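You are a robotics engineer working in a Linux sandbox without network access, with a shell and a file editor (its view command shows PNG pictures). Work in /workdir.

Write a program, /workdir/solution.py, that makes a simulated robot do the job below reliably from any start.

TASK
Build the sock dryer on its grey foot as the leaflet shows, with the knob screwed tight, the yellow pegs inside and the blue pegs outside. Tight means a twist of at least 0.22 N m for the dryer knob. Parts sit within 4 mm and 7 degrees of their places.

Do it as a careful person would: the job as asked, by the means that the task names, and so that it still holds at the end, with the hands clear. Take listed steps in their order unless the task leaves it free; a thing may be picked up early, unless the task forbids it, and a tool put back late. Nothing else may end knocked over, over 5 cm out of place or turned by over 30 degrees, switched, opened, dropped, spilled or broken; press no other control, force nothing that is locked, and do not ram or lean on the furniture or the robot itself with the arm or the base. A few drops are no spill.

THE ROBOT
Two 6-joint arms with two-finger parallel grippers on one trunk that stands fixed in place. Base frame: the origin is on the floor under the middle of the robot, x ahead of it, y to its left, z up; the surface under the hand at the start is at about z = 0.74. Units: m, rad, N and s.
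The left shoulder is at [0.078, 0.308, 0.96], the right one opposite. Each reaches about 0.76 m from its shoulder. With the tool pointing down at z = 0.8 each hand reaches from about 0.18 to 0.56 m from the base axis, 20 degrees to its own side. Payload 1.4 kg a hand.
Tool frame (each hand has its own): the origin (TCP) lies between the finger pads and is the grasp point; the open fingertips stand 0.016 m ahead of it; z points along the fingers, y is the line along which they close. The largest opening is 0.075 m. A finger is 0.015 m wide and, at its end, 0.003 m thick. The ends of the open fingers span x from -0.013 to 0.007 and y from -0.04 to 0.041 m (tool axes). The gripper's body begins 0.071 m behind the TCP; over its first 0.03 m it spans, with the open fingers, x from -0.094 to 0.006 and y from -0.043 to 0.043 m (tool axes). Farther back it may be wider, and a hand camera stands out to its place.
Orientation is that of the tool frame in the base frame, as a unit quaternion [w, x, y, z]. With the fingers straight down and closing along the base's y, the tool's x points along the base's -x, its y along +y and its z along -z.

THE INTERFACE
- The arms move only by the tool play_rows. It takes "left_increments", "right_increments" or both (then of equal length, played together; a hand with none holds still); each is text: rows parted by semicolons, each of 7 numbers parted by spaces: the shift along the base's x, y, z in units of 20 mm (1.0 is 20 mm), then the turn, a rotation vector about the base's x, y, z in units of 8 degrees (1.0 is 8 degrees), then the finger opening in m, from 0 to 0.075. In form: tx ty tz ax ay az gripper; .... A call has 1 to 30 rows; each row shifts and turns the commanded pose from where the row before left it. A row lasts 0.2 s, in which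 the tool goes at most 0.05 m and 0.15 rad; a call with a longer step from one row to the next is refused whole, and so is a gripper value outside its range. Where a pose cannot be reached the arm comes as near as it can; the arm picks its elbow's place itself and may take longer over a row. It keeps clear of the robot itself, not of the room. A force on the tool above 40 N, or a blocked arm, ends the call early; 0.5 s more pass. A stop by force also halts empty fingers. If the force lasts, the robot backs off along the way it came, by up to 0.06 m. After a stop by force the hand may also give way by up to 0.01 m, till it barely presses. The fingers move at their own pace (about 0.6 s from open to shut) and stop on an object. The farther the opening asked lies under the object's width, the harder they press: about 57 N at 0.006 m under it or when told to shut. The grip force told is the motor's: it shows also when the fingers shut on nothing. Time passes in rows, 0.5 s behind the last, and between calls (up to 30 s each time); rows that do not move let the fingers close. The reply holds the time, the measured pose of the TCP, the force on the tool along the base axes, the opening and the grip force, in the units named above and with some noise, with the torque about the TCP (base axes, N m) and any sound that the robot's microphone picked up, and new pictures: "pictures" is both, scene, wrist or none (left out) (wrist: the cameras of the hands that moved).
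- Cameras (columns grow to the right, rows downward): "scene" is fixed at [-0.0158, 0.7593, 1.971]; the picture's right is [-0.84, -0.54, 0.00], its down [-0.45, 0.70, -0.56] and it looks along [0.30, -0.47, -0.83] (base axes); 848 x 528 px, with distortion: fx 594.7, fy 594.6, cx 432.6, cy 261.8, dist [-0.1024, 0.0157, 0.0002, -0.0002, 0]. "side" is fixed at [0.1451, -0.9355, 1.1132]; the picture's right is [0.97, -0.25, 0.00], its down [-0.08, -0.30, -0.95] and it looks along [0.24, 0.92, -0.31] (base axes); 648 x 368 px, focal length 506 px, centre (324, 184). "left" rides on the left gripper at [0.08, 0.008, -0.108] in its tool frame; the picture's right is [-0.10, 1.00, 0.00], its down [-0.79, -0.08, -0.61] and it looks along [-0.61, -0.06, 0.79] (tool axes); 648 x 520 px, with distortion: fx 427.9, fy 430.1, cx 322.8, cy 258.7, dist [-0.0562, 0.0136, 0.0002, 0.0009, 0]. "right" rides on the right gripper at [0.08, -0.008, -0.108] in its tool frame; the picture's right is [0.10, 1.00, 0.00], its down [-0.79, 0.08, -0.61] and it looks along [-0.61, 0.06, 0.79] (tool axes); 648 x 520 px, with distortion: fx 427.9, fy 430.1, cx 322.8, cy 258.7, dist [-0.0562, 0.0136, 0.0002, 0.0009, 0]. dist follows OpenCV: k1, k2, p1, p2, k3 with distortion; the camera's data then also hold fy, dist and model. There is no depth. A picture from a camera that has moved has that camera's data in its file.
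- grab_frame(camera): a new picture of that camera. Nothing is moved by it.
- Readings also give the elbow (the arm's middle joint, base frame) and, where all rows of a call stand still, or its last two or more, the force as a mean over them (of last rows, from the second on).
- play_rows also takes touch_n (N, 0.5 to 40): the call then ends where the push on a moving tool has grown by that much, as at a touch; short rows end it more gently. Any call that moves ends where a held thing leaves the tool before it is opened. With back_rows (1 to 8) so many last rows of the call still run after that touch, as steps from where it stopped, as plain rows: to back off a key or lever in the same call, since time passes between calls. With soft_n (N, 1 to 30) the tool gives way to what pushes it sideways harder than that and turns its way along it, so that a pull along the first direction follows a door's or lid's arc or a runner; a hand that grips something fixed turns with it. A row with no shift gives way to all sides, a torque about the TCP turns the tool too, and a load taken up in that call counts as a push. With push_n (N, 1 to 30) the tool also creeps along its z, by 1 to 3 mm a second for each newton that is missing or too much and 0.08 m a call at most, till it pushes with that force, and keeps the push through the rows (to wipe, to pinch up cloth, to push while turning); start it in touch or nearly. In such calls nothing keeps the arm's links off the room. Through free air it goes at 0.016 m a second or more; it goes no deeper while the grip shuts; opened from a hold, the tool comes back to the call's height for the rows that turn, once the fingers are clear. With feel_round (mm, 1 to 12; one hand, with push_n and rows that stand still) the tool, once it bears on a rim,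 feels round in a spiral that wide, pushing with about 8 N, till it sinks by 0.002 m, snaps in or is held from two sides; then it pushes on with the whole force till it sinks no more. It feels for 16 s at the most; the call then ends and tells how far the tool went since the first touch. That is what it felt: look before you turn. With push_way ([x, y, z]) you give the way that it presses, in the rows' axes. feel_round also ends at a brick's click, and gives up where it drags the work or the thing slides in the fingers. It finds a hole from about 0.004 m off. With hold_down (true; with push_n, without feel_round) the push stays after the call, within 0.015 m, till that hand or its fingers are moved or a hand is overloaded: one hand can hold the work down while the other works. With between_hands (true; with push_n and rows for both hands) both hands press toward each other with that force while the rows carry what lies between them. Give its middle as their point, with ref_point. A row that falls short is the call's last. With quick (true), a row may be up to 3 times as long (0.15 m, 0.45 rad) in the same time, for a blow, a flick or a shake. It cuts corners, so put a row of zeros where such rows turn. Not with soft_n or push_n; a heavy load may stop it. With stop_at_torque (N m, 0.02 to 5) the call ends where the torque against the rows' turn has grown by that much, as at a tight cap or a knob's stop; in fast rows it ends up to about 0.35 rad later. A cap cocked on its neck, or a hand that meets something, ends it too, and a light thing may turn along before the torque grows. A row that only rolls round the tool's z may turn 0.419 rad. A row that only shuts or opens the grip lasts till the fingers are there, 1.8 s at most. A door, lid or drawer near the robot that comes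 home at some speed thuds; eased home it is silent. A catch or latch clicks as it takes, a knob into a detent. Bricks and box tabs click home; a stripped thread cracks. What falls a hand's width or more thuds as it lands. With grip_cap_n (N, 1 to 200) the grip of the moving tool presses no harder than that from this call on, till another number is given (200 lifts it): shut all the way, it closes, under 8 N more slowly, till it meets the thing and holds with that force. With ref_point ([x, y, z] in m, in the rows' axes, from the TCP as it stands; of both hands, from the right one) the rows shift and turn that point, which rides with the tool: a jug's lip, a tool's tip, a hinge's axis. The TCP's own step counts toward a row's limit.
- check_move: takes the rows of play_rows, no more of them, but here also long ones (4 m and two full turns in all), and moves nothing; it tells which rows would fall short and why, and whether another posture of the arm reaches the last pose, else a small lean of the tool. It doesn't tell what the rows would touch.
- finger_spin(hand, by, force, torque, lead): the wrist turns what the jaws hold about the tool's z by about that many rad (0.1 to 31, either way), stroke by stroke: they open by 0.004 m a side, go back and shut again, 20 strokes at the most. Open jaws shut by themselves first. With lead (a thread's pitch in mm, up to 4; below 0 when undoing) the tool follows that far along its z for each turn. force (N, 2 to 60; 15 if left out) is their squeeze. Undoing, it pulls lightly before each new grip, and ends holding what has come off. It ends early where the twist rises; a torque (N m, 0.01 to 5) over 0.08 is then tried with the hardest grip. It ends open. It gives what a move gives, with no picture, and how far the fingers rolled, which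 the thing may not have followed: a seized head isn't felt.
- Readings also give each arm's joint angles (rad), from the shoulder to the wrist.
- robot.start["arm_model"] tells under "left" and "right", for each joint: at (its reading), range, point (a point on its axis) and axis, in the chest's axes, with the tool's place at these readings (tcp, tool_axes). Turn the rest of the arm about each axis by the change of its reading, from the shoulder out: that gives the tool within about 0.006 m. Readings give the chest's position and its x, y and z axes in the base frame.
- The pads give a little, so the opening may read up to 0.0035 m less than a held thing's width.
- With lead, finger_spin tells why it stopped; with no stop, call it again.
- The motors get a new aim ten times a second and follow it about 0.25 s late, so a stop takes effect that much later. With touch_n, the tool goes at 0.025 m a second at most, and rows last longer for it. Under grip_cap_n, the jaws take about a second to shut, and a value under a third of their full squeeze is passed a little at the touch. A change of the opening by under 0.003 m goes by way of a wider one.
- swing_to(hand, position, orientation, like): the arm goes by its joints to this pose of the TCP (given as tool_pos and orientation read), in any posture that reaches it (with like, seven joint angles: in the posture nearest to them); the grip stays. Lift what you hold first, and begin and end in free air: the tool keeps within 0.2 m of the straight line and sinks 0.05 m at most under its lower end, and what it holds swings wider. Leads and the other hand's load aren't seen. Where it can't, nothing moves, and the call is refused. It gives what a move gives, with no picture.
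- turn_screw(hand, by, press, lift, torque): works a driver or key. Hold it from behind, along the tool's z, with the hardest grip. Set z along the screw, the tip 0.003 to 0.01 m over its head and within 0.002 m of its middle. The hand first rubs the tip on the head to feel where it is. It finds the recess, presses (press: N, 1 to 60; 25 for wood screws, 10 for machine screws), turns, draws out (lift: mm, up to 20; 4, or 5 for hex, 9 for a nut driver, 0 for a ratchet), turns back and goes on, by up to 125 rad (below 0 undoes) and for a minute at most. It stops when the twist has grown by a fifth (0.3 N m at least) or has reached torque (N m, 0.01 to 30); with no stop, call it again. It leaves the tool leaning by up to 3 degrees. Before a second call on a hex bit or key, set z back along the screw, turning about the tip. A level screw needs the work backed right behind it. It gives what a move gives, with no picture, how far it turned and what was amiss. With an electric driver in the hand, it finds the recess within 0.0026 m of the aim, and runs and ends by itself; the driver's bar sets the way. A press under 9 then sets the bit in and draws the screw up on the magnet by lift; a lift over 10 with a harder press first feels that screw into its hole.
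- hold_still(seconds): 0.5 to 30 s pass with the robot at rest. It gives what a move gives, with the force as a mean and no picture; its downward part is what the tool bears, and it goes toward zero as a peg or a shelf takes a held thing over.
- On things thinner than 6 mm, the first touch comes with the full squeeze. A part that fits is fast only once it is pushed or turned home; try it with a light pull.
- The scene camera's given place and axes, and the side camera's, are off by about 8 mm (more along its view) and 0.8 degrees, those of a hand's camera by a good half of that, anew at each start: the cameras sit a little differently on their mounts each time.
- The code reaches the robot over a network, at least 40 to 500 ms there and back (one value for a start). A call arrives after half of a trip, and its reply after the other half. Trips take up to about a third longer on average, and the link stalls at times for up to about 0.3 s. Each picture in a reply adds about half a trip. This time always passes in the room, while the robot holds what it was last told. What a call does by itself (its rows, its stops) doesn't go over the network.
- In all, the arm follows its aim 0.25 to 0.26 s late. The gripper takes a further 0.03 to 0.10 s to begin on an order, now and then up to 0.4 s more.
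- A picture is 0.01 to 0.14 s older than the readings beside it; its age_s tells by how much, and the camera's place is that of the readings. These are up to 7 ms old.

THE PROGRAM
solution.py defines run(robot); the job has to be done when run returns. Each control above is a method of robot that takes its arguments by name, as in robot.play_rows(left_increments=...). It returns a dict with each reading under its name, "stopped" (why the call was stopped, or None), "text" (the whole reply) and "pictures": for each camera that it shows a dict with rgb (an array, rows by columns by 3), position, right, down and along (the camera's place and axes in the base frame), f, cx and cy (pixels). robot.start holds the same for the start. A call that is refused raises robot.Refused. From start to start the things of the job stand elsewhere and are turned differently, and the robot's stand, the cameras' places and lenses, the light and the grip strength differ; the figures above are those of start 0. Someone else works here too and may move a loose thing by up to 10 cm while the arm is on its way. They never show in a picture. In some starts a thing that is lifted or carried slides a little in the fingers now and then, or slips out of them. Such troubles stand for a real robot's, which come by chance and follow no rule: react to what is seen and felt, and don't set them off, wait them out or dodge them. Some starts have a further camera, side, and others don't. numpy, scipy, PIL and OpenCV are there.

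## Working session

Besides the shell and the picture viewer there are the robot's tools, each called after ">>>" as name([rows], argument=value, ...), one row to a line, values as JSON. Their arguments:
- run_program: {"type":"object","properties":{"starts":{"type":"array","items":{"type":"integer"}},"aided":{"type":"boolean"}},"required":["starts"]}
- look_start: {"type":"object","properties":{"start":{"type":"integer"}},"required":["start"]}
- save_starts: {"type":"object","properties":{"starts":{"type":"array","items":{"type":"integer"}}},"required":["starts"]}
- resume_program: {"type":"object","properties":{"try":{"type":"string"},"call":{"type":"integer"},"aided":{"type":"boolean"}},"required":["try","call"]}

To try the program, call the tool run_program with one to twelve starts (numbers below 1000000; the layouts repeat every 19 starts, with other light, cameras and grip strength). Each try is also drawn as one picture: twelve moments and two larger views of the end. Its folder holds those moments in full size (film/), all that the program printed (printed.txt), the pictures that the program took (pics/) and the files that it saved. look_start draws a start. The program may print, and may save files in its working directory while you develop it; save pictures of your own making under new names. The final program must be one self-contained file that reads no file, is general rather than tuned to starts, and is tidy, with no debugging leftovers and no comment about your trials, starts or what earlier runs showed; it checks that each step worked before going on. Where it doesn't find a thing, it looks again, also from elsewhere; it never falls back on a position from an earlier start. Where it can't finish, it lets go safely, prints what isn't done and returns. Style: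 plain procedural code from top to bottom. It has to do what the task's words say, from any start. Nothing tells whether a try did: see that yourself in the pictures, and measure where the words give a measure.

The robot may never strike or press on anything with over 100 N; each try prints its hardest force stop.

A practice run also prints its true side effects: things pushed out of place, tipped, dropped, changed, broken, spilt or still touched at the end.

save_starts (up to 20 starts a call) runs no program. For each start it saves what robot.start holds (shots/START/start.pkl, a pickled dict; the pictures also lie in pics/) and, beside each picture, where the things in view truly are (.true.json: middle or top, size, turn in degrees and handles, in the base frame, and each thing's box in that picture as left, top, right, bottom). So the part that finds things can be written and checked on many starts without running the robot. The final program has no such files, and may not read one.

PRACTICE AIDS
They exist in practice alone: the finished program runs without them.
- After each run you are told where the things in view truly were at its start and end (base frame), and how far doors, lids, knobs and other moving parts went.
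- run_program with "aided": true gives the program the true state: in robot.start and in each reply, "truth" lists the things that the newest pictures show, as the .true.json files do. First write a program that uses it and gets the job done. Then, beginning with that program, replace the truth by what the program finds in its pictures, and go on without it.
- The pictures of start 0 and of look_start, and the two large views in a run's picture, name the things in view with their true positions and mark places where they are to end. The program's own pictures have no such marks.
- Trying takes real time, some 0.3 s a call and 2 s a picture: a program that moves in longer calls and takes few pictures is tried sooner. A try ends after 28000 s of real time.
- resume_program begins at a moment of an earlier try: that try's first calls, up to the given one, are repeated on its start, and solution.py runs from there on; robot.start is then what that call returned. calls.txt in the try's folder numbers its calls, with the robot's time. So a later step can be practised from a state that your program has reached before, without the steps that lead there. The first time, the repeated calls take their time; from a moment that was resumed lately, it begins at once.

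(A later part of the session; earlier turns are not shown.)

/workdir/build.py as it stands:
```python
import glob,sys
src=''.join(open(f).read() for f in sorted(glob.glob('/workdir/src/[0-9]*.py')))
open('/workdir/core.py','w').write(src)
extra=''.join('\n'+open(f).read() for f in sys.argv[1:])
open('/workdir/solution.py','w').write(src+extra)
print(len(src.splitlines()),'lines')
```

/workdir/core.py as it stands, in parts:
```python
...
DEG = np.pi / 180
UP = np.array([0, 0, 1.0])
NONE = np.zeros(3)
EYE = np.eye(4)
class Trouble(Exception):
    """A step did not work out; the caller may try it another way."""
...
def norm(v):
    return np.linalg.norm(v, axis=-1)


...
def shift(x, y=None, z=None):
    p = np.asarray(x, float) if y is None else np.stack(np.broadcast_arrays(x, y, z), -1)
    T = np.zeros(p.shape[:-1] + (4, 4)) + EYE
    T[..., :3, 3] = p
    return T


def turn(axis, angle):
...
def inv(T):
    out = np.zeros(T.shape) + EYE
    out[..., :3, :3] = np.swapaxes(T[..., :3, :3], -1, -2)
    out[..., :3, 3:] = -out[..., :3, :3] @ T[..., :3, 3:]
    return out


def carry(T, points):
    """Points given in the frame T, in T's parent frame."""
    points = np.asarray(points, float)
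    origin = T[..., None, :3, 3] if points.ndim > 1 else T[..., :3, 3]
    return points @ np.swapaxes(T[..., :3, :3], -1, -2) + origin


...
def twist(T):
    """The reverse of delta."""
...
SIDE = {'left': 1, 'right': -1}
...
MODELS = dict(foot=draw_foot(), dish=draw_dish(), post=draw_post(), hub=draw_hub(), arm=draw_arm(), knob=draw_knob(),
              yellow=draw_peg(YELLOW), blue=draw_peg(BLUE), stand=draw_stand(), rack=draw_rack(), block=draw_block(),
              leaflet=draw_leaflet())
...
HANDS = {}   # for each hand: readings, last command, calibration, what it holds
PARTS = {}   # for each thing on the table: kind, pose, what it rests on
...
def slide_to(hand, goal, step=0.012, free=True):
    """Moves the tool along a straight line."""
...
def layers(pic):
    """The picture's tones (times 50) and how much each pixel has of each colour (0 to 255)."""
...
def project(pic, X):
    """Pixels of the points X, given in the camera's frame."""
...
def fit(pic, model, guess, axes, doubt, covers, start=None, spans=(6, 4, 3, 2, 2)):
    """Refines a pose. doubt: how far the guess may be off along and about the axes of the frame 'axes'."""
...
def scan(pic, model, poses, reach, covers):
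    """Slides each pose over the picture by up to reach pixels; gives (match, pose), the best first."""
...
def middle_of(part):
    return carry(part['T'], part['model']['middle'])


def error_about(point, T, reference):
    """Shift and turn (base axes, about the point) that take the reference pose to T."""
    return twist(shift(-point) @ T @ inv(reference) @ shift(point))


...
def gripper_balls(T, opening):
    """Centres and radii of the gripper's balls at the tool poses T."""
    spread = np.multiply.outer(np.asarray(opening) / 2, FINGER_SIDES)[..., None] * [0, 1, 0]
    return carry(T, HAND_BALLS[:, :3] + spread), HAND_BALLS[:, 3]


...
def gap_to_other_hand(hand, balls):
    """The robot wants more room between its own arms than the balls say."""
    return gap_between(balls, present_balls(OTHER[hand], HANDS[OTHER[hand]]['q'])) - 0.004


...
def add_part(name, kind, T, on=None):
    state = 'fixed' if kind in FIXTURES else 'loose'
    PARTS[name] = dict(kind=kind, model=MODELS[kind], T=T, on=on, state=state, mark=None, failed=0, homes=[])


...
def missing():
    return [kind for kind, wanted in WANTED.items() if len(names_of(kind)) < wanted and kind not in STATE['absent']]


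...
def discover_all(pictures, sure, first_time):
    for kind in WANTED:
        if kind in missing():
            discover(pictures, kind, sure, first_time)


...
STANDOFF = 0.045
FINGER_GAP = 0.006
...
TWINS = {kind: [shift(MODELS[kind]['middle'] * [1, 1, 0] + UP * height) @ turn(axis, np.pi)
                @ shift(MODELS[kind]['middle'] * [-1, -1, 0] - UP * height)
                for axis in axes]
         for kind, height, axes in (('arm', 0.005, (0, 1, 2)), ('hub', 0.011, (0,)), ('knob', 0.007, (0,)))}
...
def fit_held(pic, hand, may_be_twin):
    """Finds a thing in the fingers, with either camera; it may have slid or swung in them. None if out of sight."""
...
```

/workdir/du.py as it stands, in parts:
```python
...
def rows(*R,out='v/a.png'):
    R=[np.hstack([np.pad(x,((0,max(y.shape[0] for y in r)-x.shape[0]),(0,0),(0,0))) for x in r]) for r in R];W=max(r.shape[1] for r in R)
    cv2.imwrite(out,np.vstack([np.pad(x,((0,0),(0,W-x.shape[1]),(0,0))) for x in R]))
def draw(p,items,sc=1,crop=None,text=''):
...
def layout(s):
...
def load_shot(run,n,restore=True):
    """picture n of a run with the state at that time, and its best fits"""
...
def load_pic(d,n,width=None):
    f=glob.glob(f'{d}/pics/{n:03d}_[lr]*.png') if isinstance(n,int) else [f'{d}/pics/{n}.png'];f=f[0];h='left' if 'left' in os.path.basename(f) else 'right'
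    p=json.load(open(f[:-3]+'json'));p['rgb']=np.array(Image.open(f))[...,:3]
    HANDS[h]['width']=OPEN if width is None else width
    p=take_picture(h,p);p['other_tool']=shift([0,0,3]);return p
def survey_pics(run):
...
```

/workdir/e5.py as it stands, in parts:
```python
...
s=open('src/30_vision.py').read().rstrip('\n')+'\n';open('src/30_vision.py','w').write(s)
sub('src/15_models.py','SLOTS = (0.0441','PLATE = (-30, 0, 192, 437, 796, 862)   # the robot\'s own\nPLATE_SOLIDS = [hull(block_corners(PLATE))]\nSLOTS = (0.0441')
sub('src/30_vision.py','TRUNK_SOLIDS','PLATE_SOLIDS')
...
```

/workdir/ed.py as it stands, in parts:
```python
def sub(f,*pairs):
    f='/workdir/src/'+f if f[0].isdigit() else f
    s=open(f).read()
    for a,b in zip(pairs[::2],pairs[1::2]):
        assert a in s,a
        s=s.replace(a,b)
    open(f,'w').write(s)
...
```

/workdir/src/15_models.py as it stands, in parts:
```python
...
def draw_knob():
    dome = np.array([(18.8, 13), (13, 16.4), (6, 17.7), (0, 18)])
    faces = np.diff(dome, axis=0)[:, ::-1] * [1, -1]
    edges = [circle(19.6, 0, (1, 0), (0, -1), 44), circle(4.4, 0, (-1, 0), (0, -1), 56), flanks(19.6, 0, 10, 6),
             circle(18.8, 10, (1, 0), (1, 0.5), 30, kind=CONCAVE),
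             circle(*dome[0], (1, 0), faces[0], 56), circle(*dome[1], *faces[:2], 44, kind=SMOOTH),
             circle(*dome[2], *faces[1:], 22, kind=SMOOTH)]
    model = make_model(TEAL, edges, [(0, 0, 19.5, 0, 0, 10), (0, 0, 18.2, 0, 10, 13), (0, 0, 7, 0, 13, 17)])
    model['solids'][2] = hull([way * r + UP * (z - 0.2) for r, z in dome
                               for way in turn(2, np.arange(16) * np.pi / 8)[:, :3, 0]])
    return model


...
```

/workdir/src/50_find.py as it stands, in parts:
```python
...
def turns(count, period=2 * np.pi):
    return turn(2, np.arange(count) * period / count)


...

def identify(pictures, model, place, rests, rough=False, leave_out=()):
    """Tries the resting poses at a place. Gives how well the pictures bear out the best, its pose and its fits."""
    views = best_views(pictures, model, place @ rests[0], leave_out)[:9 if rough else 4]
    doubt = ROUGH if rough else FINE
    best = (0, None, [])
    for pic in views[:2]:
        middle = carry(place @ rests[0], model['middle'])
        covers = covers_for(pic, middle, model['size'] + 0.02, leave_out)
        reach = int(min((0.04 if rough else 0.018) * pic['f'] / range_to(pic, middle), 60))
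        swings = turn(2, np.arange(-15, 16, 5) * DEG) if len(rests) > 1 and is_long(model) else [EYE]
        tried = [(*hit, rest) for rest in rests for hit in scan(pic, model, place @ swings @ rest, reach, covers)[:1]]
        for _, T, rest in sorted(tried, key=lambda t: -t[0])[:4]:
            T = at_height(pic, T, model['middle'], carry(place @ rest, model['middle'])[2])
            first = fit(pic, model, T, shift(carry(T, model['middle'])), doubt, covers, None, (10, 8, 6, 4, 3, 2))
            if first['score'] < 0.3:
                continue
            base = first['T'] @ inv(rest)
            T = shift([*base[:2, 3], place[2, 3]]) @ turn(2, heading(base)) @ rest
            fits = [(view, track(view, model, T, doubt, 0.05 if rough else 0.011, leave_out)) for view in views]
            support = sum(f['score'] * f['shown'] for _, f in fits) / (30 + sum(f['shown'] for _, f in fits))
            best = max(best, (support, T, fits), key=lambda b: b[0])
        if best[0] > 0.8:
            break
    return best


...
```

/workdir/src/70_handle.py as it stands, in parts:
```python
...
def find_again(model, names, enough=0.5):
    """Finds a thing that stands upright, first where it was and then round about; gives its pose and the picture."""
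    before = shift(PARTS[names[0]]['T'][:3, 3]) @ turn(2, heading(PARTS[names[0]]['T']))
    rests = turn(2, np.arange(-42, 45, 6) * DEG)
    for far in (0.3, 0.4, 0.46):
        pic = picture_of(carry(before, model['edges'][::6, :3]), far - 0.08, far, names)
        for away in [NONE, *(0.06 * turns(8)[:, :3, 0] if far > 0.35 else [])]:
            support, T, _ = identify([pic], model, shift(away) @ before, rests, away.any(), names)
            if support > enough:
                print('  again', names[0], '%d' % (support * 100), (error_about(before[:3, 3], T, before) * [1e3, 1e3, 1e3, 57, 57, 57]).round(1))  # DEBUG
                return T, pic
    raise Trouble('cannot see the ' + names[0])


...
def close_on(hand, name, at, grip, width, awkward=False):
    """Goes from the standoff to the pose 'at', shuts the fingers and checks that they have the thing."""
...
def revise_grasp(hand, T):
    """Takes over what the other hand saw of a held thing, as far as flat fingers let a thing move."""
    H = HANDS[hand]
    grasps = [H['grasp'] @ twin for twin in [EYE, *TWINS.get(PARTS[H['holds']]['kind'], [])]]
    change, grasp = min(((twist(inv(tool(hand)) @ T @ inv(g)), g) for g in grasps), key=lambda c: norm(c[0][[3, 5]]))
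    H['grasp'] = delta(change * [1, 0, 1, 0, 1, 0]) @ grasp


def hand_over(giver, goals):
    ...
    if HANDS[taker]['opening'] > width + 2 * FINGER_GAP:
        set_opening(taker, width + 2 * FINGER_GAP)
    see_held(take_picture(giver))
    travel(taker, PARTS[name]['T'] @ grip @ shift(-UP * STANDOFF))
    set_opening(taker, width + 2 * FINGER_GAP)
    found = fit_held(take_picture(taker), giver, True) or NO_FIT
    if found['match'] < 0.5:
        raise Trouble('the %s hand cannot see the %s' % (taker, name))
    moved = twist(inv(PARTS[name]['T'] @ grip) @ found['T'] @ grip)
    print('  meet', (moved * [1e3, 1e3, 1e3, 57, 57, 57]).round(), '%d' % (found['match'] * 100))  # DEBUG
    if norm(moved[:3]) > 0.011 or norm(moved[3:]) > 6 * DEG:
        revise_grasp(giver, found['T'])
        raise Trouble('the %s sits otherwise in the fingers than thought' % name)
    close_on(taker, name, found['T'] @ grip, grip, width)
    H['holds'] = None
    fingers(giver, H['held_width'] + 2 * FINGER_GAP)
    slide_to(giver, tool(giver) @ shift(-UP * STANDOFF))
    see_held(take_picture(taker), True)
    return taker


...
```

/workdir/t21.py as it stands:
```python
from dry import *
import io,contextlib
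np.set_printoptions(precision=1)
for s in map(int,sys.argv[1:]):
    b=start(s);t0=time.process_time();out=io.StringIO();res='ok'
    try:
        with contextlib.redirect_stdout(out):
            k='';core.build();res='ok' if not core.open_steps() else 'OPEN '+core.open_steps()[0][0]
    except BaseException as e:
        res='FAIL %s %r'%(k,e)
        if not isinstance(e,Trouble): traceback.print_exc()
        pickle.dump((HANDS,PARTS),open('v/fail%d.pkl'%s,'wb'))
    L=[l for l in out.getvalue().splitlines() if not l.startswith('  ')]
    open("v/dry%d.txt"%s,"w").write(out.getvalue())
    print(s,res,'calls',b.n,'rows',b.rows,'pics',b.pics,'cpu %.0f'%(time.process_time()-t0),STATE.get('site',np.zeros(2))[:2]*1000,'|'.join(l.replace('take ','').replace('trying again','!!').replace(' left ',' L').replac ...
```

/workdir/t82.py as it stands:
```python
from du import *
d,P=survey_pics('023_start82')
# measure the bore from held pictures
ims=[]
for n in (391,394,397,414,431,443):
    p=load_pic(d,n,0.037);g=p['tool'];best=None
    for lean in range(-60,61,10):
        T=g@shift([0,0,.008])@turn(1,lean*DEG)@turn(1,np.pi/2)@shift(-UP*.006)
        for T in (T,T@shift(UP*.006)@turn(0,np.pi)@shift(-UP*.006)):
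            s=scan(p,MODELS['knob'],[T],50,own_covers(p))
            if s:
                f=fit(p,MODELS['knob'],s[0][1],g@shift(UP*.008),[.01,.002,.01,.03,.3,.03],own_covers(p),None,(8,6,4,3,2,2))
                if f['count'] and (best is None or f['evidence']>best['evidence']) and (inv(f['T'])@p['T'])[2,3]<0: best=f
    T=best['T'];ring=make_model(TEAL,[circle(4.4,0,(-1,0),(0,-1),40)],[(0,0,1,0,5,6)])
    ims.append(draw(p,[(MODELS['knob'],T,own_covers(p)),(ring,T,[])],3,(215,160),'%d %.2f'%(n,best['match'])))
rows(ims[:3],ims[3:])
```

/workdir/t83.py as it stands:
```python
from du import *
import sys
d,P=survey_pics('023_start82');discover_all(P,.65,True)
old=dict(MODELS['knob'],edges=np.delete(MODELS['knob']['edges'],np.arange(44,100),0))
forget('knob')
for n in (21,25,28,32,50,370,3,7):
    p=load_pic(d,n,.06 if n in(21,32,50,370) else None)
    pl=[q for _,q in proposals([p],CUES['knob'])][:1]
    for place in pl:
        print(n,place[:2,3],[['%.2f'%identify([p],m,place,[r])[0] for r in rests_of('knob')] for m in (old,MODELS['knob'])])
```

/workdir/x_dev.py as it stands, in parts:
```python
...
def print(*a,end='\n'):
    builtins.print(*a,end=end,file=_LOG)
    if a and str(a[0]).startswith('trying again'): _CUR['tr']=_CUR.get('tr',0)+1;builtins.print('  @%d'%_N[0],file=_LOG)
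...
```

View /workdir/v/a.png

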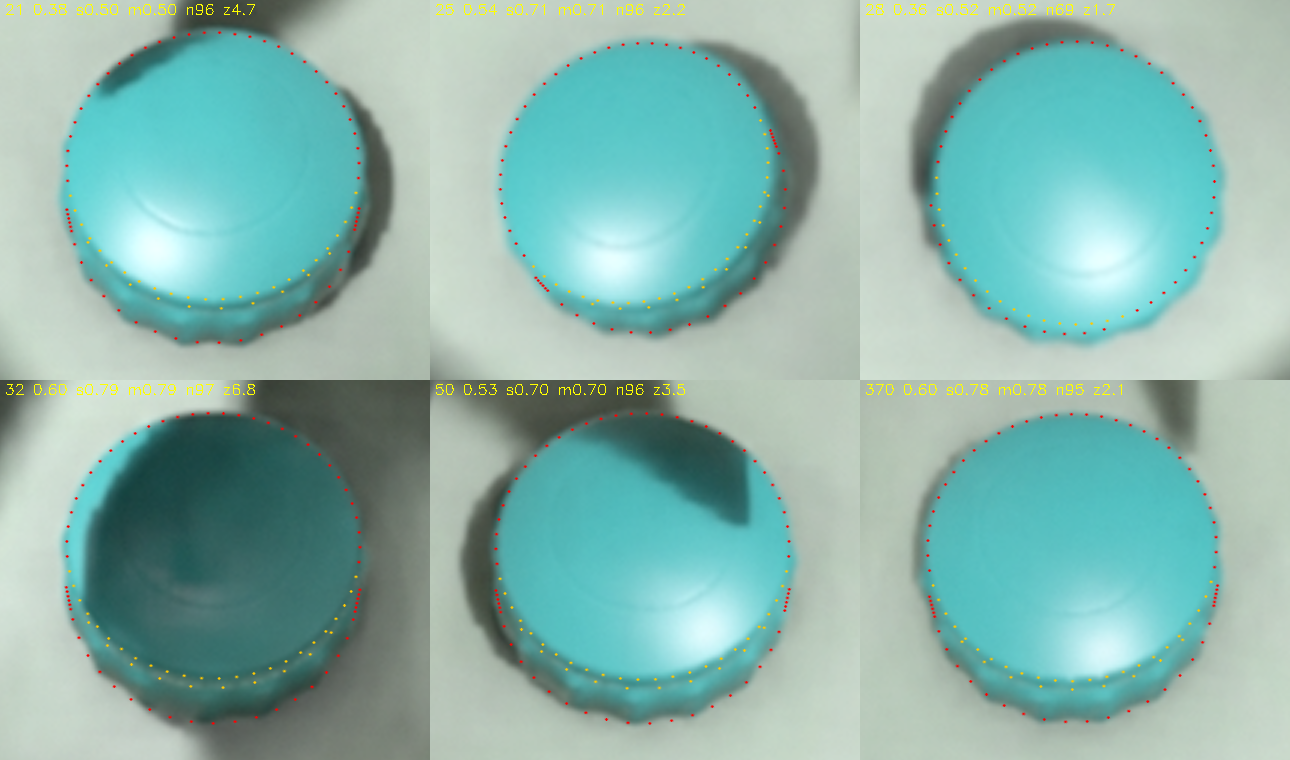

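```bash
cd /workdir; python - <<'E'
from ed import sub
sub('src/15_models.py',
'''                               for way in turn(2, np.arange(16) * np.pi / 8)[:, :3, 0]])
    return model
''','''                               for way in turn(2, np.arange(16) * np.pi / 8)[:, :3, 0]])
    return dict(model, bored=True)
''')
sub('src/50_find.py',
'''def identify(pictures, model, place, rests, rough=False, leave_out=()):''',
'''def shows_bore(pic, T):
    """Whether the picture shows a dark spot where a knob in this pose has its bore."""
    rings = np.multiply.outer([0.0015, 0.009], turns(12)[:, :3, 0])
    uv = project(pic, carry(inv(pic['T']) @ T, rings)).astype(np.float32)
    inner, outer = cv2.remap(layers(pic)[0], uv[..., 0], uv[..., 1], cv2.INTER_LINEAR)[..., 0]
    return inner.mean() < 0.8 * outer.min()


def identify(pictures, model, place, rests, rough=False, leave_out=()):''',
'''            support = sum(f['score']''',
'''            if model.get('bored') and (T[2, 2] < 0) != any(shows_bore(view, f['T']) for view, f in fits[:2]) and T[2, 2] < 0:
                continue
            support = sum(f['score']''')
sub('src/50_find.py',
'''model.get('bored') and (T[2, 2] < 0) != any(shows_bore(view, f['T']) for view, f in fits[:2]) and T[2, 2] < 0:''',
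'''model.get('bored') and T[2, 2] < 0 and not any(shows_bore(view, f['T']) for view, f in fits):''')
E
python build.py x_dev.py; python t83.py
cat > t85.py <<'E'
from du import *
import sys
flip=TWINS['knob'][0]
for d in sorted(glob.glob('runs/02[12]_start*'))[int(sys.argv[1])::2]:
    run=os.path.basename(d);out=[]
    for f in sorted(glob.glob(d+'/f0*.pkl')):
        D=pickle.load(open(f,'rb'));H=D['snap'][0];h=D['pic']['hand']
        if H[h]['holds']=='knob' and len(out)<2:
            n=int(f[-8:-4]);p,_=load_shot(run,n);g=HANDS[h]['grasp'];r=[]
            for start in (g,g@flip):
                HANDS[h]['grasp']=start;fo=fit_held(p,h,True)
                r.append('none' if fo is None else '%s%.2f'%('ok' if (inv(p['tool']@g)@fo['T'])[2,2]>0 else 'FLIP',fo['match']))
            out.append('%d:%s'%(n,'/'.join(r)))
    print(run,*out,flush=True)
E
python t85.py 0 > v/k0.txt & python t85.py 1 > v/k1.txt; wait; cat v/k0.txt v/k1.txt
```

```text
2907 lines
21 [0.26 0.03] [['0.38', '0.00'], ['0.38', '0.00']]
25 [0.25 0.02] [['0.54', '0.00'], ['0.54', '0.00']]
28 [0.25 0.02] [['0.36', '0.00'], ['0.36', '0.00']]
32 [0.25 0.03] [['0.60', '0.00'], ['0.60', '0.00']]
50 [ 0.33 -0.17] [['0.53', '0.00'], ['0.53', '0.00']]
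370 [ 0.33 -0.17] [['0.60', '0.00'], ['0.60', '0.00']]
7 [0.26 0.02] [['0.65', '0.00'], ['0.65', '0.00']]
021_start58 349:ok0.82/ok0.82 351:ok0.81/ok0.81
021_start60 289:ok0.92/ok0.92 292:ok0.89/ok0.89
021_start62
021_start64 364:ok0.92/ok0.92 367:ok0.85/ok0.85
021_start66 373:ok0.88/ok0.88 376:ok0.78/ok0.78
021_start68 352:ok0.91/ok0.91 355:ok0.87/ok0.87
022_start70 322:ok0.87/ok0.87 324:ok0.88/ok0.88
022_start72 413:ok0.89/ok0.89 416:ok0.78/ok0.78
022_start74 759:ok0.85/ok0.85 761:ok0.78/ok0.78
022_start76 343:ok0.82/ok0.82 345:ok0.75/ok0.75
022_start78 345:ok0.68/FLIP0.73 348:ok0.85/ok0.85
022_start80 25:ok0.79/ok0.79 361:ok0.84/FLIP0.80
021_start59 344:ok0.76/ok0.76 348:ok0.73/ok0.73
021_start61 23:ok0.85/ok0.85 382:ok0.92/ok0.92
021_start63 27:ok0.81/ok0.81 351:ok0.88/ok0.88
021_start65 351:ok0.95/ok0.95 354:ok0.93/ok0.93
021_start67 24:ok0.78/ok0.72 314:ok0.87/ok0.87
021_start69 385:ok0.86/ok0.86 387:ok0.80/ok0.80
022_start71 428:ok0.91/ok0.91 430:ok0.85/ok0.85
022_start73 387:ok0.86/ok0.86 391:ok0.88/ok0.88
022_start75 28:ok0.77/ok0.77 358:ok0.81/ok0.81
022_start77 323:ok0.77/ok0.77 325:ok0.78/ok0.78
022_start79 318:ok0.85/ok0.85 321:ok0.85/ok0.85
022_start81 334:ok0.82/ok0.82 337:ok0.74/FLIP0.69
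```

```bash
cd /workdir; cat >> t82.py <<'E'
E
python - <<'E'
import re
s=open('/workdir/t82.py').read()
s=s.replace("    ims.append(","    HANDS['left'].update(holds='knob',grasp=inv(g)@T@TWINS['knob'][0]);add_part('knob','knob',T);fo=fit_held(p,'left',True)\n    print(n,shows_bore(p,T),'twin found' if (inv(T)@fo['T'])[2,2]>0 else 'stays wrong',round(fo['match'],2))\n    ims.append(")
open('/workdir/t82.py','w').write(s)
E
python t82.py; grep -H -E 'knob is not where|knob lies' runs/0[12]*/log.txt runs/023*/printed.txt | cut -c1-120; grep -h -E '^trying' runs/02[12]*/log.txt runs/023*/printed.txt | sed 's/[0-9]//g' | sort | uniq -c | sort -rn
```

```text
391 False stays wrong 0.65
394 False twin found 0.63
397 False stays wrong 0.53
414 False twin found 0.69
431 False stays wrong 0.62
443 True twin found 0.69
runs/018_start44/log.txt:trying again: the knob lies otherwise than thought
runs/019_start48/log.txt:trying again: the knob is not where it was
runs/019_start56/log.txt:trying again: the knob is not where it was
runs/023_start82/printed.txt:trying again: the knob is not where it was
     19 trying again: no knob at hand
     17 trying again: the arm sits otherwise in the fingers than thought
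     12 trying again: no way to hand the arm over
     11 trying again: no way to move the blue
     10 trying again: could not grip the yellow
      9 trying again: the arm is not where it was
      7 trying again: cannot see the stand
      5 trying again: the post does not go in
      4 trying again: the arm lies otherwise than thought
      4 trying again: could not grip the arm
      3 trying again: the arm does not go in
      2 trying again: the yellow lies otherwise than thought
      2 trying again: the stand is not where it was
      2 trying again: the place of the post is not where it was
      2 trying again: the left hand cannot see the arm
      2 trying again: the hub is not where it was
      2 trying again: the foot is not where it was
      2 trying again: the dish is not where it was
      2 trying again: cannot see the arm in the fingers
      1 trying again: the post is not where it was
      1 trying again: the place of the arm is not where it was
      1 trying again: the knob was not seen in its place
      1 trying again: the knob is not where it was
      1 trying again: the knob is not tight yet
      1 trying again: the blue was not seen in its place
      1 trying again: the arm was not seen in its place
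```

```bash
cd /workdir; ls runs/023_start89/pics | grep png | sed 's/.png//' | sort -n | sed -n 45,125p | tr '\n' ' '
```

```text
191_left 201_left 205_left 208_right 214_right 217_right 221_left 223_right 225_left 232_right 236_right 240_right 246_right 250_right 252_right 260_right 263_left 272_right 276_right 281_left 289_left 293_left 296_right 298_left 308_left 312_left 315_right 324_right 328_right 332_left 335_right 337_left 340_right 342_left 347_right 349_left 357_right 361_right 371_right 373_right 375_left 384_left 387_left 389_left 398_left 402_left 406_left 409_left 416_left 418_left 420_left 423_right 432_left 436_left 439_left 536_left 539_left 543_right 551_right 554_right 556_right 564_right 568_right 571_right 579_right 581_right 583_right 593_right 597_right 600_right 609_right 611_right 613_right 630_right 634_right 637_right 646_right 648_right 650_right 661_right 665_right 
```

```bash
cd /workdir; cat > t86.py <<'E'
from du import *
import sys
def ratio(pic,T):
    rings = np.multiply.outer([0.002, 0.01], turns(24)[:, :3, 0])
    uv = project(pic, carry(inv(pic['T']) @ T, rings)).astype(np.float32)
    inner, outer = cv2.remap(layers(pic)[0], uv[..., 0], uv[..., 1], cv2.INTER_LINEAR)[..., 0]
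    return inner.min()/outer.min()
d,P=survey_pics('023_start82');discover_all(P,.65,True);ims=[]
for n in (409,426,446,455,453,456,443,394,397):
    p=load_pic(d,n);best=None
    for z in (.975,.99):
      for tilt in [EYE]+[turn(2,a)@turn(0,t*DEG) for a in np.arange(8)*np.pi/4 for t in (25,50,70)]*(n in(453,455,456)):
        for s in scan(p,MODELS['knob'],[shift([.296,.033,z+.01])@tilt@turn(0,np.pi)],60,[])[:1]:
            f=fit(p,MODELS['knob'],s[1],shift(s[1][:3,3]),[.01,.01,.01,.15,.15,.03],[],None,(8,6,4,3,2,2))
            if f['count'] and (best is None or f['evidence']>best['evidence']): best=f
    print(n,'%.2f %.2f'%(best['match'],ratio(p,best['T'])))
    ims.append(draw(p,[(MODELS['knob'],best['T'],[])],2,(130,110),'%d'%n))
rows(ims[:5],ims[5:])
R=[]
for d in sorted(glob.glob('runs/02[12]_start*')):
    run=os.path.basename(d);k=0
    for f in sorted(glob.glob(d+'/f0*.pkl')):
        D=pickle.load(open(f,'rb'));A=D['snap'][1]
        if 'knob' in A and A['knob']['state']=='loose' and 'kno' in D['fits'] and D['fits']['kno']['match']>.5 and k<6:
            p,F=load_shot(run,int(f[-8:-4]),False);k+=1
            for h in SIDE: HANDS[h]['table_colour']=D['snap'][0][h]['table_colour']
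            R.append(ratio(p,F['kno']['T']@shift(UP*.018)@turn(0,np.pi)))
print(len(R),np.sort(R)[:12])
E
python t86.py
```

```text
409 0.55 0.59
426 0.58 0.58
446 0.48 0.61
455 0.70 1.59
453 0.58 1.41
456 0.71 0.85
443 0.63 0.31
394 0.58 0.25
397 0.57 0.27
63 [0.98 0.99 0.99 1.   1.01 1.01 1.01 1.01 1.02 1.02 1.02 1.02]/workdir/t86.py:7: RuntimeWarning: invalid value encountered in scalar divide
  return inner.min()/outer.min()
/workdir/t86.py:7: RuntimeWarning: divide by zero encountered in scalar divide
  return inner.min()/outer.min()
```

View /workdir/v/a.png

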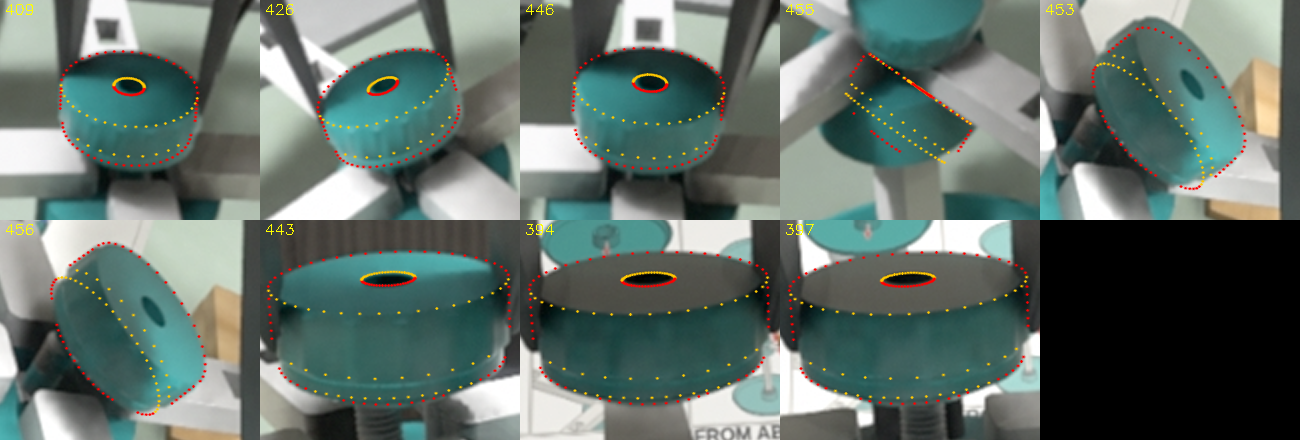

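```bash
cd /workdir; python - <<'E'
from ed import sub
sub('src/50_find.py','[0.0015, 0.009], turns(12)','[0.002, 0.01], turns(24)','inner.mean() < 0.8 * outer.min()','inner.min() < 0.85 * outer.min()')
E
python build.py x_dev.py; P=runs/023_start89/pics; python sheet.py v/a.png 4 0.5 $(for n in 324 328 332 335 337 340 342 347 349 357 361 371 373 375 384 387; do ls $P/${n}_*.png; done); grep -h -B2 -E 'sits otherwise' runs/02[12]*/log.txt | grep meet
```

```text
2907 lines
  meet [ -0.  -6.   3. 169.  -3. -60.] 86
  meet [ 1. 11.  2. -1. -0. -2.] 82
  meet [ 1. 12.  1.  0.  0.  0.] 83
  meet [-2.  4.  1.  4. -1.  6.] 94
  meet [ -59.    0.   59.    0. -179.   -2.] 86
  meet [  31.    1.  -10.    3. -179.   -1.] 87
  meet [ 41.   4. -16.  -0.   0.  -1.] 96
  meet [ -4. -10.   8.   5.   1.   4.] 84
  meet [ -1. -10.   5.   2.   1.   1.] 83
```

View /workdir/v/a.png

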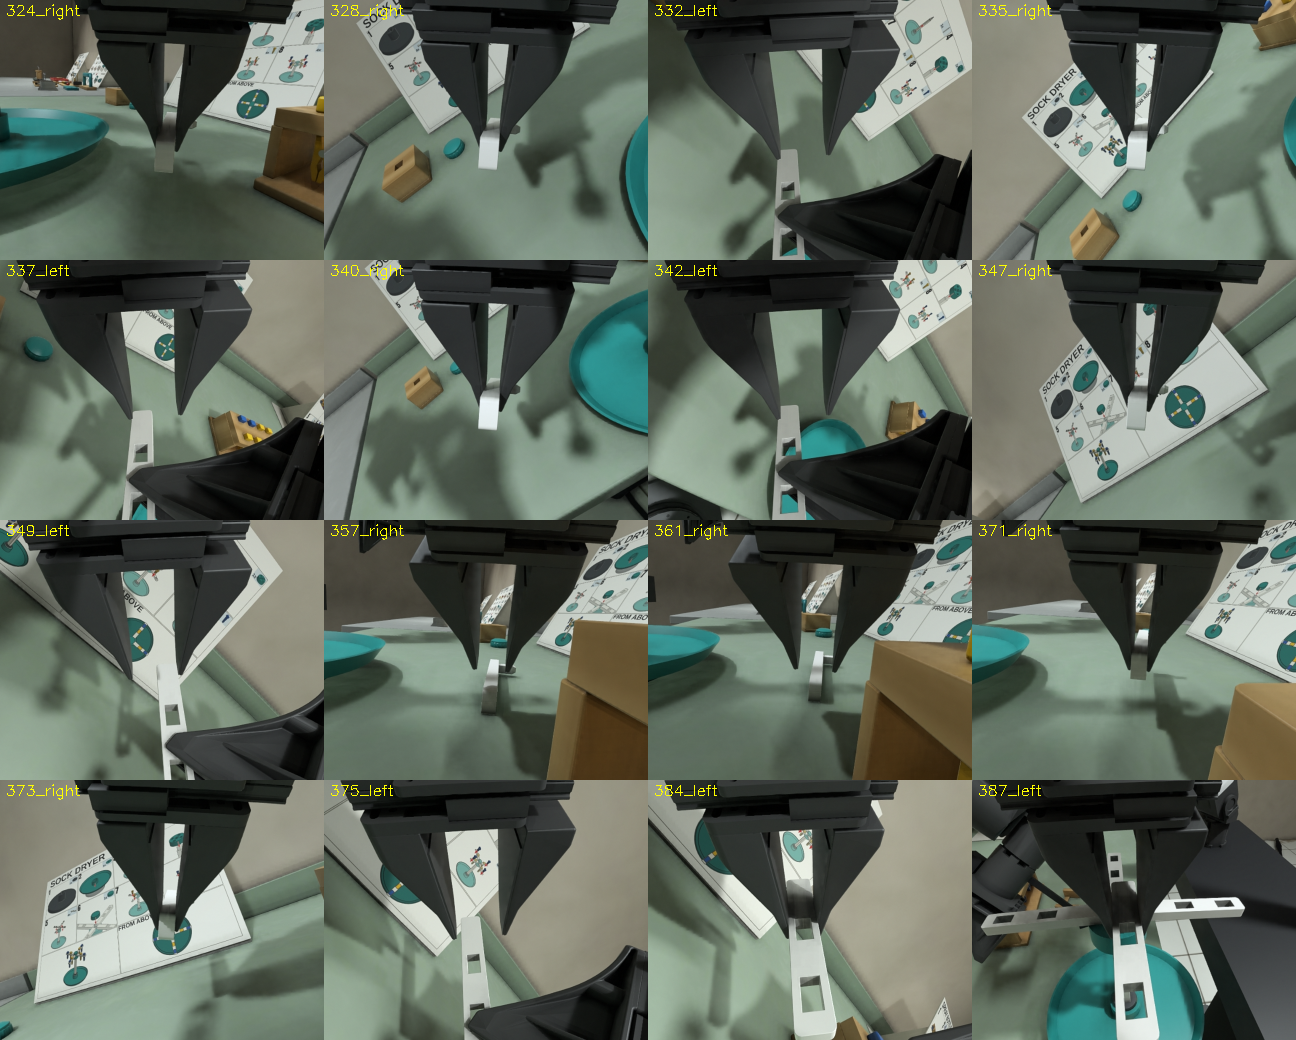

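```bash
cd /workdir; grep -n -A32 '^def plan_meeting' src/60_plan.py; grep -n -A10 -E '^def (gap_to_other_hand|gripper_balls|slide_to)' src/*.py | cut -d- -f3- ; grep -n -E '^(STANDOFF|FINGER_GAP)' src/*.py; grep -h meet runs/02[12]*/log.txt | python -c "
import sys,re,numpy as np
A=np.array([[float(x) for x in re.findall(r'-?\d+\.?',l)] for l in sys.stdin]);print(len(A),np.sort(np.linalg.norm(A[:,:3],axis=1)).round(0),np.sort(np.linalg.norm(A[:,3:6],axis=1)).round(0))"
```

```text
189:def plan_meeting(name, giver, held, held_width, takes, take_costs, tries=3):
190-    """Where the other hand can take a thing over: cost, the taker's grip number, the thing's pose."""
191-    table, random = grips(PARTS[name]['kind']), STATE['random']
192-    backs = shift(-UP * np.array([[0], [0.02], [STANDOFF]]))
193-    giving = gripper_balls(held @ backs, held_width + 2 * FINGER_GAP)
194-    taking = gripper_balls(table['pose'][takes, None] @ backs, table['width'][takes, None] + 2 * FINGER_GAP)
195-    gaps = np.minimum(gap_between(taking, (giving[0][0], giving[1])).min(1),
196-                      gap_between((taking[0][:, :1], taking[1]), giving).min(1))
197-    costs = np.where(gaps > 0.012, take_costs + 25 * np.maximum(0.03 - gaps, 0), np.inf)
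198-    best = (np.inf, None, None)
199-    for k in spread_choice(costs, table['pose'][takes], tries):
200-        holds = {giver: held, OTHER[giver]: table['pose'][takes[k]]}
201-        yaw, roll = random.uniform(-np.pi, np.pi, (2, 1500))
202-        T = pointing(NONE, yaw, random.uniform(0, 1.5, 1500)) @ turn(2, roll) @ inv(held)
203-        T = shift(random.uniform([0.26, -0.22, 0.83], [0.5, 0.25, 1.05], (1500, 3))) @ T
204-        for spread in (1, 0.5, 0.25):
205-            T, total, ease = judge_meetings(name, holds, T)
206-            best = min([best, *zip(costs[k] + total, [takes[k]] * len(T), T)], key=lambda b: b[0])
207-            if np.isfinite(total).sum() > 8 or len(T) == 0:
208-                break
209-            T = np.repeat(T[np.argsort(-ease)[:12]], 25, 0)
210-            a, b, c = random.normal(0, 0.2 * spread, (3, len(T)))
211-            T = T @ shift(random.normal(0, 0.03 * spread, (len(T), 3))) @ turn(0, a) @ turn(1, b) @ turn(2, c)
212-    return best
213-
214-
215-def takers(hand, name, goals):
216-    """Grips with which a hand could fit the thing, and their costs."""
217-    table = grips(PARTS[name]['kind'])
218-    some = np.nonzero(np.isfinite(table['placing']))[0]
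219-    costs = placing_costs(hand, name, table['pose'][some], table['width'][some],
220-                          (table['cost'] + table['placing'])[some],
221-                          goals[::1 + len(goals) // 9], 1800).min(1)
src/20_move.py:168:def slide_to(hand, goal, step=0.012, free=True):
    """Moves the tool along a straight line."""
    path = straight(hand, goal)
    if slack(path[1:]).min() < -0.02:
        raise Trouble('out of reach')
    make_way(hand, path)
    return follow({hand: paced(hand, path, step)}, free)


def settle(hand, goal, within=0.7 * MM, tip=(0, 0, 0), tries=4):
    """Nudges the tool till the point tip (tool frame) is where the goal puts it."""

src/40_room.py:46:def gripper_balls(T, opening):
    """Centres and radii of the gripper's balls at the tool poses T."""
    spread = np.multiply.outer(np.asarray(opening) / 2, FINGER_SIDES)[..., None] * [0, 1, 0]
    return carry(T, HAND_BALLS[:, :3] + spread), HAND_BALLS[:, 3]


def load_balls(name, T):
    balls = stuffing(PARTS[name]['model'])
    return carry(T, balls[:, :3]), balls[:, 3]



src/40_room.py:112:def gap_to_other_hand(hand, balls):
    """The robot wants more room between its own arms than the balls say."""
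    return gap_between(balls, present_balls(OTHER[hand], HANDS[OTHER[hand]]['q'])) - 0.004


def travel_gap(hand, q):
    balls = present_balls(hand, q)
    return np.minimum(clearance(balls), gap_to_other_hand(hand, balls))


def route(hand, goal, margin):
src/60_plan.py:5:STANDOFF = 0.045
src/60_plan.py:6:FINGER_GAP = 0.006Traceback (most recent call last):
  File "<string>", line 3, in <module>
    A=np.array([[float(x) for x in re.findall(r'-?\d+\.?',l)] for l in sys.stdin]);print(len(A),np.sort(np.linalg.norm(A[:,:3],axis=1)).round(0),np.sort(np.linalg.norm(A[:,3:6],axis=1)).round(0))
ValueError: setting an array element with a sequence. The requested array has an inhomogeneous shape after 1 dimensions. The detected shape was (76,) + inhomogeneous part.
```

```bash
cd /workdir; python - <<'E'
from ed import sub
sub('src/70_handle.py',
'''    moved = twist(inv(PARTS[name]['T'] @ grip) @ found['T'] @ grip)
''','''    at = found['T'] @ grip
    moved = twist(inv(PARTS[name]['T'] @ grip) @ at)
''',
'''    if norm(moved[:3]) > 0.011 or norm(moved[3:]) > 6 * DEG:
        revise_grasp(giver, found['T'])
        raise Trouble('the %s sits otherwise in the fingers than thought' % name)
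    close_on(taker, name, found['T'] @ grip, grip, width)
''','''    roomy = gap_to_other_hand(taker, gripper_balls(at, width + 2 * FINGER_GAP)) > 0.006
    if norm(moved[:3]) > (0.017 if roomy else 0.011) or norm(moved[3:]) > (8 if roomy else 6) * DEG:
        revise_grasp(giver, found['T'])
        raise Trouble('the %s sits otherwise in the fingers than thought' % name)
    if norm(moved[:2]) > 0.007:
        slide_to(taker, at @ shift(-UP * STANDOFF))
    close_on(taker, name, at, grip, width)
''',
'''        for away in [NONE, *(0.06 * turns(8)[:, :3, 0] if far > 0.35 else [])]:
            support, T, _ = identify([pic], model, shift(away) @ before, rests, away.any(), names)
            if support > enough:
                print('  again', names[0], '%d' % (support * 100), (error_about(before[:3, 3], T, before) * [1e3, 1e3, 1e3, 57, 57, 57]).round(1))  # DEBUG
                return T, pic
''','''        support, T, _ = identify([pic], model, before, rests, False, names)
        if support <= enough and far > 0.35:
            support, T, _ = max((identify([pic], model, shift(0.06 * way) @ before, rests, True, names)
                                 for way in turns(8)[:, :3, 0]), key=lambda found: found[0])
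        if support > enough:
            print('  again', names[0], '%d' % (support * 100), (error_about(before[:3, 3], T, before) * [1e3, 1e3, 1e3, 57, 57, 57]).round(1))  # DEBUG
            return T, pic
''')
E
python build.py x_dev.py; grep -n -A14 '^def make_way' src/*.py | cut -d- -f3-; cat > t87.py <<'E'
from du import *
import sys
for d in sorted(glob.glob('runs/02[123]_start*'))[int(sys.argv[1])::2]:
    run=os.path.basename(d);s=int(run.split('start')[1]);layout(s%19);truth={n:dict(p) for n,p in PARTS.items()}
    t=time.process_time();d,P=survey_pics(run);discover_all(P,.65,True);out=[]
    for n,p in truth.items():
        if p['kind'] in ('yellow','blue','foot','dish','hub','post','arm'):
            C=[norm(middle_of(q)-middle_of(p)) for q in PARTS.values() if q['kind']==p['kind']]
            e=min(C+[9])
            if e>.016: out.append('%s:%.0f'%(n,e*1e3))
    print(run,'cpu %.0f'%(time.process_time()-t),'missing',missing(),'off',out,'knob up' if 'knob' in PARTS and PARTS['knob']['T'][2,2]>0 else '',flush=True)
E
python t87.py 0 > v/k0.txt & python t87.py 1 > v/k1.txt; wait; cat v/k0.txt v/k1.txt
```

```text
2913 lines
src/40_room.py:194:def make_way(hand, path):
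    """Parks the other hand if it is idle and the path leads toward it."""
    gaps = gap_to_other_hand(hand, present_balls(hand, np.array(path)))
    if gaps.min() < min(0.02, gaps[0] - 0.001) and not HANDS[OTHER[hand]]['holds']:
        park(OTHER[hand])


def parked(hand):
    return norm(tool(hand)[:3, 3] - HOME[hand][:3, 3]) < 0.03


def park(hand):
    if not parked(hand):
        travel(hand, HOME[hand], may_park=False)
021_start58 cpu 25 missing [] off [] knob up
021_start60 cpu 32 missing ['arm'] off ['arm0:51', 'arm3:236'] knob up
021_start62 cpu 24 missing [] off [] knob up
021_start64 cpu 27 missing [] off [] knob up
021_start66 cpu 42 missing ['arm'] off ['arm1:141'] knob up
021_start68 cpu 32 missing [] off [] knob up
022_start70 cpu 27 missing ['rack'] off [] knob up
022_start72 cpu 30 missing [] off [] knob up
022_start74 cpu 34 missing ['arm'] off ['arm1:200'] knob up
022_start76 cpu 30 missing [] off [] knob up
022_start78 cpu 21 missing [] off [] knob up
022_start80 cpu 22 missing [] off [] knob up
023_start82 cpu 23 missing [] off [] knob up
023_start84 cpu 22 missing [] off [] knob up
023_start86 cpu 24 missing [] off [] knob up
023_start88 cpu 29 missing ['arm'] off ['arm0:229'] knob up
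023_start90 cpu 23 missing [] off [] knob up
023_start92 cpu 21 missing ['leaflet'] off [] knob up
021_start59 cpu 25 missing [] off [] knob up
021_start61 cpu 25 missing [] off [] knob up
021_start63 cpu 27 missing ['leaflet'] off [] knob up
021_start65 cpu 29 missing [] off ['arm0:95'] knob up
021_start67 cpu 41 missing [] off [] knob up
021_start69 cpu 43 missing ['arm'] off ['arm0:230'] knob up
022_start71 cpu 38 missing ['arm'] off ['arm0:193'] knob up
022_start73 cpu 29 missing ['leaflet'] off [] knob up
022_start75 cpu 26 missing [] off [] knob up
022_start77 cpu 30 missing [] off [] knob up
022_start79 cpu 27 missing ['arm'] off ['arm0:51', 'arm3:235'] knob up
022_start81 cpu 22 missing ['arm'] off ['arm0:252'] knob up
023_start83 cpu 20 missing [] off [] knob up
023_start85 cpu 23 missing [] off [] knob up
023_start87 cpu 22 missing [] off [] knob up
023_start89 cpu 21 missing ['rack'] off [] knob up
023_start91 cpu 29 missing ['arm'] off ['arm1:159'] knob up
023_start93 cpu 25 missing ['arm'] off ['arm1:199'] knob up
```

```bash
cd /workdir; python t21.py 3 12 | cut -c1-120; python final.py check; python build.py x_dev.py; cp -r src src_024
```

```text
3 ok calls 302 rows 2148 pics 111 cpu 28 [290.   0.] dish L0.3||post L0.2||hub L1.1||arm1 L0.4||arm0 R2.1||arm2 L1.4||ar
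12 ok calls 325 rows 2259 pics 116 cpu 24 [290.  20.] aside arm0 R0.6|dish L0.3||post L0.2||hub L0.5||arm2 R0.5||arm0 R1
2889 lines; {120: 0, 130: 0, 140: 0, 150: 0}
2913 lines
```

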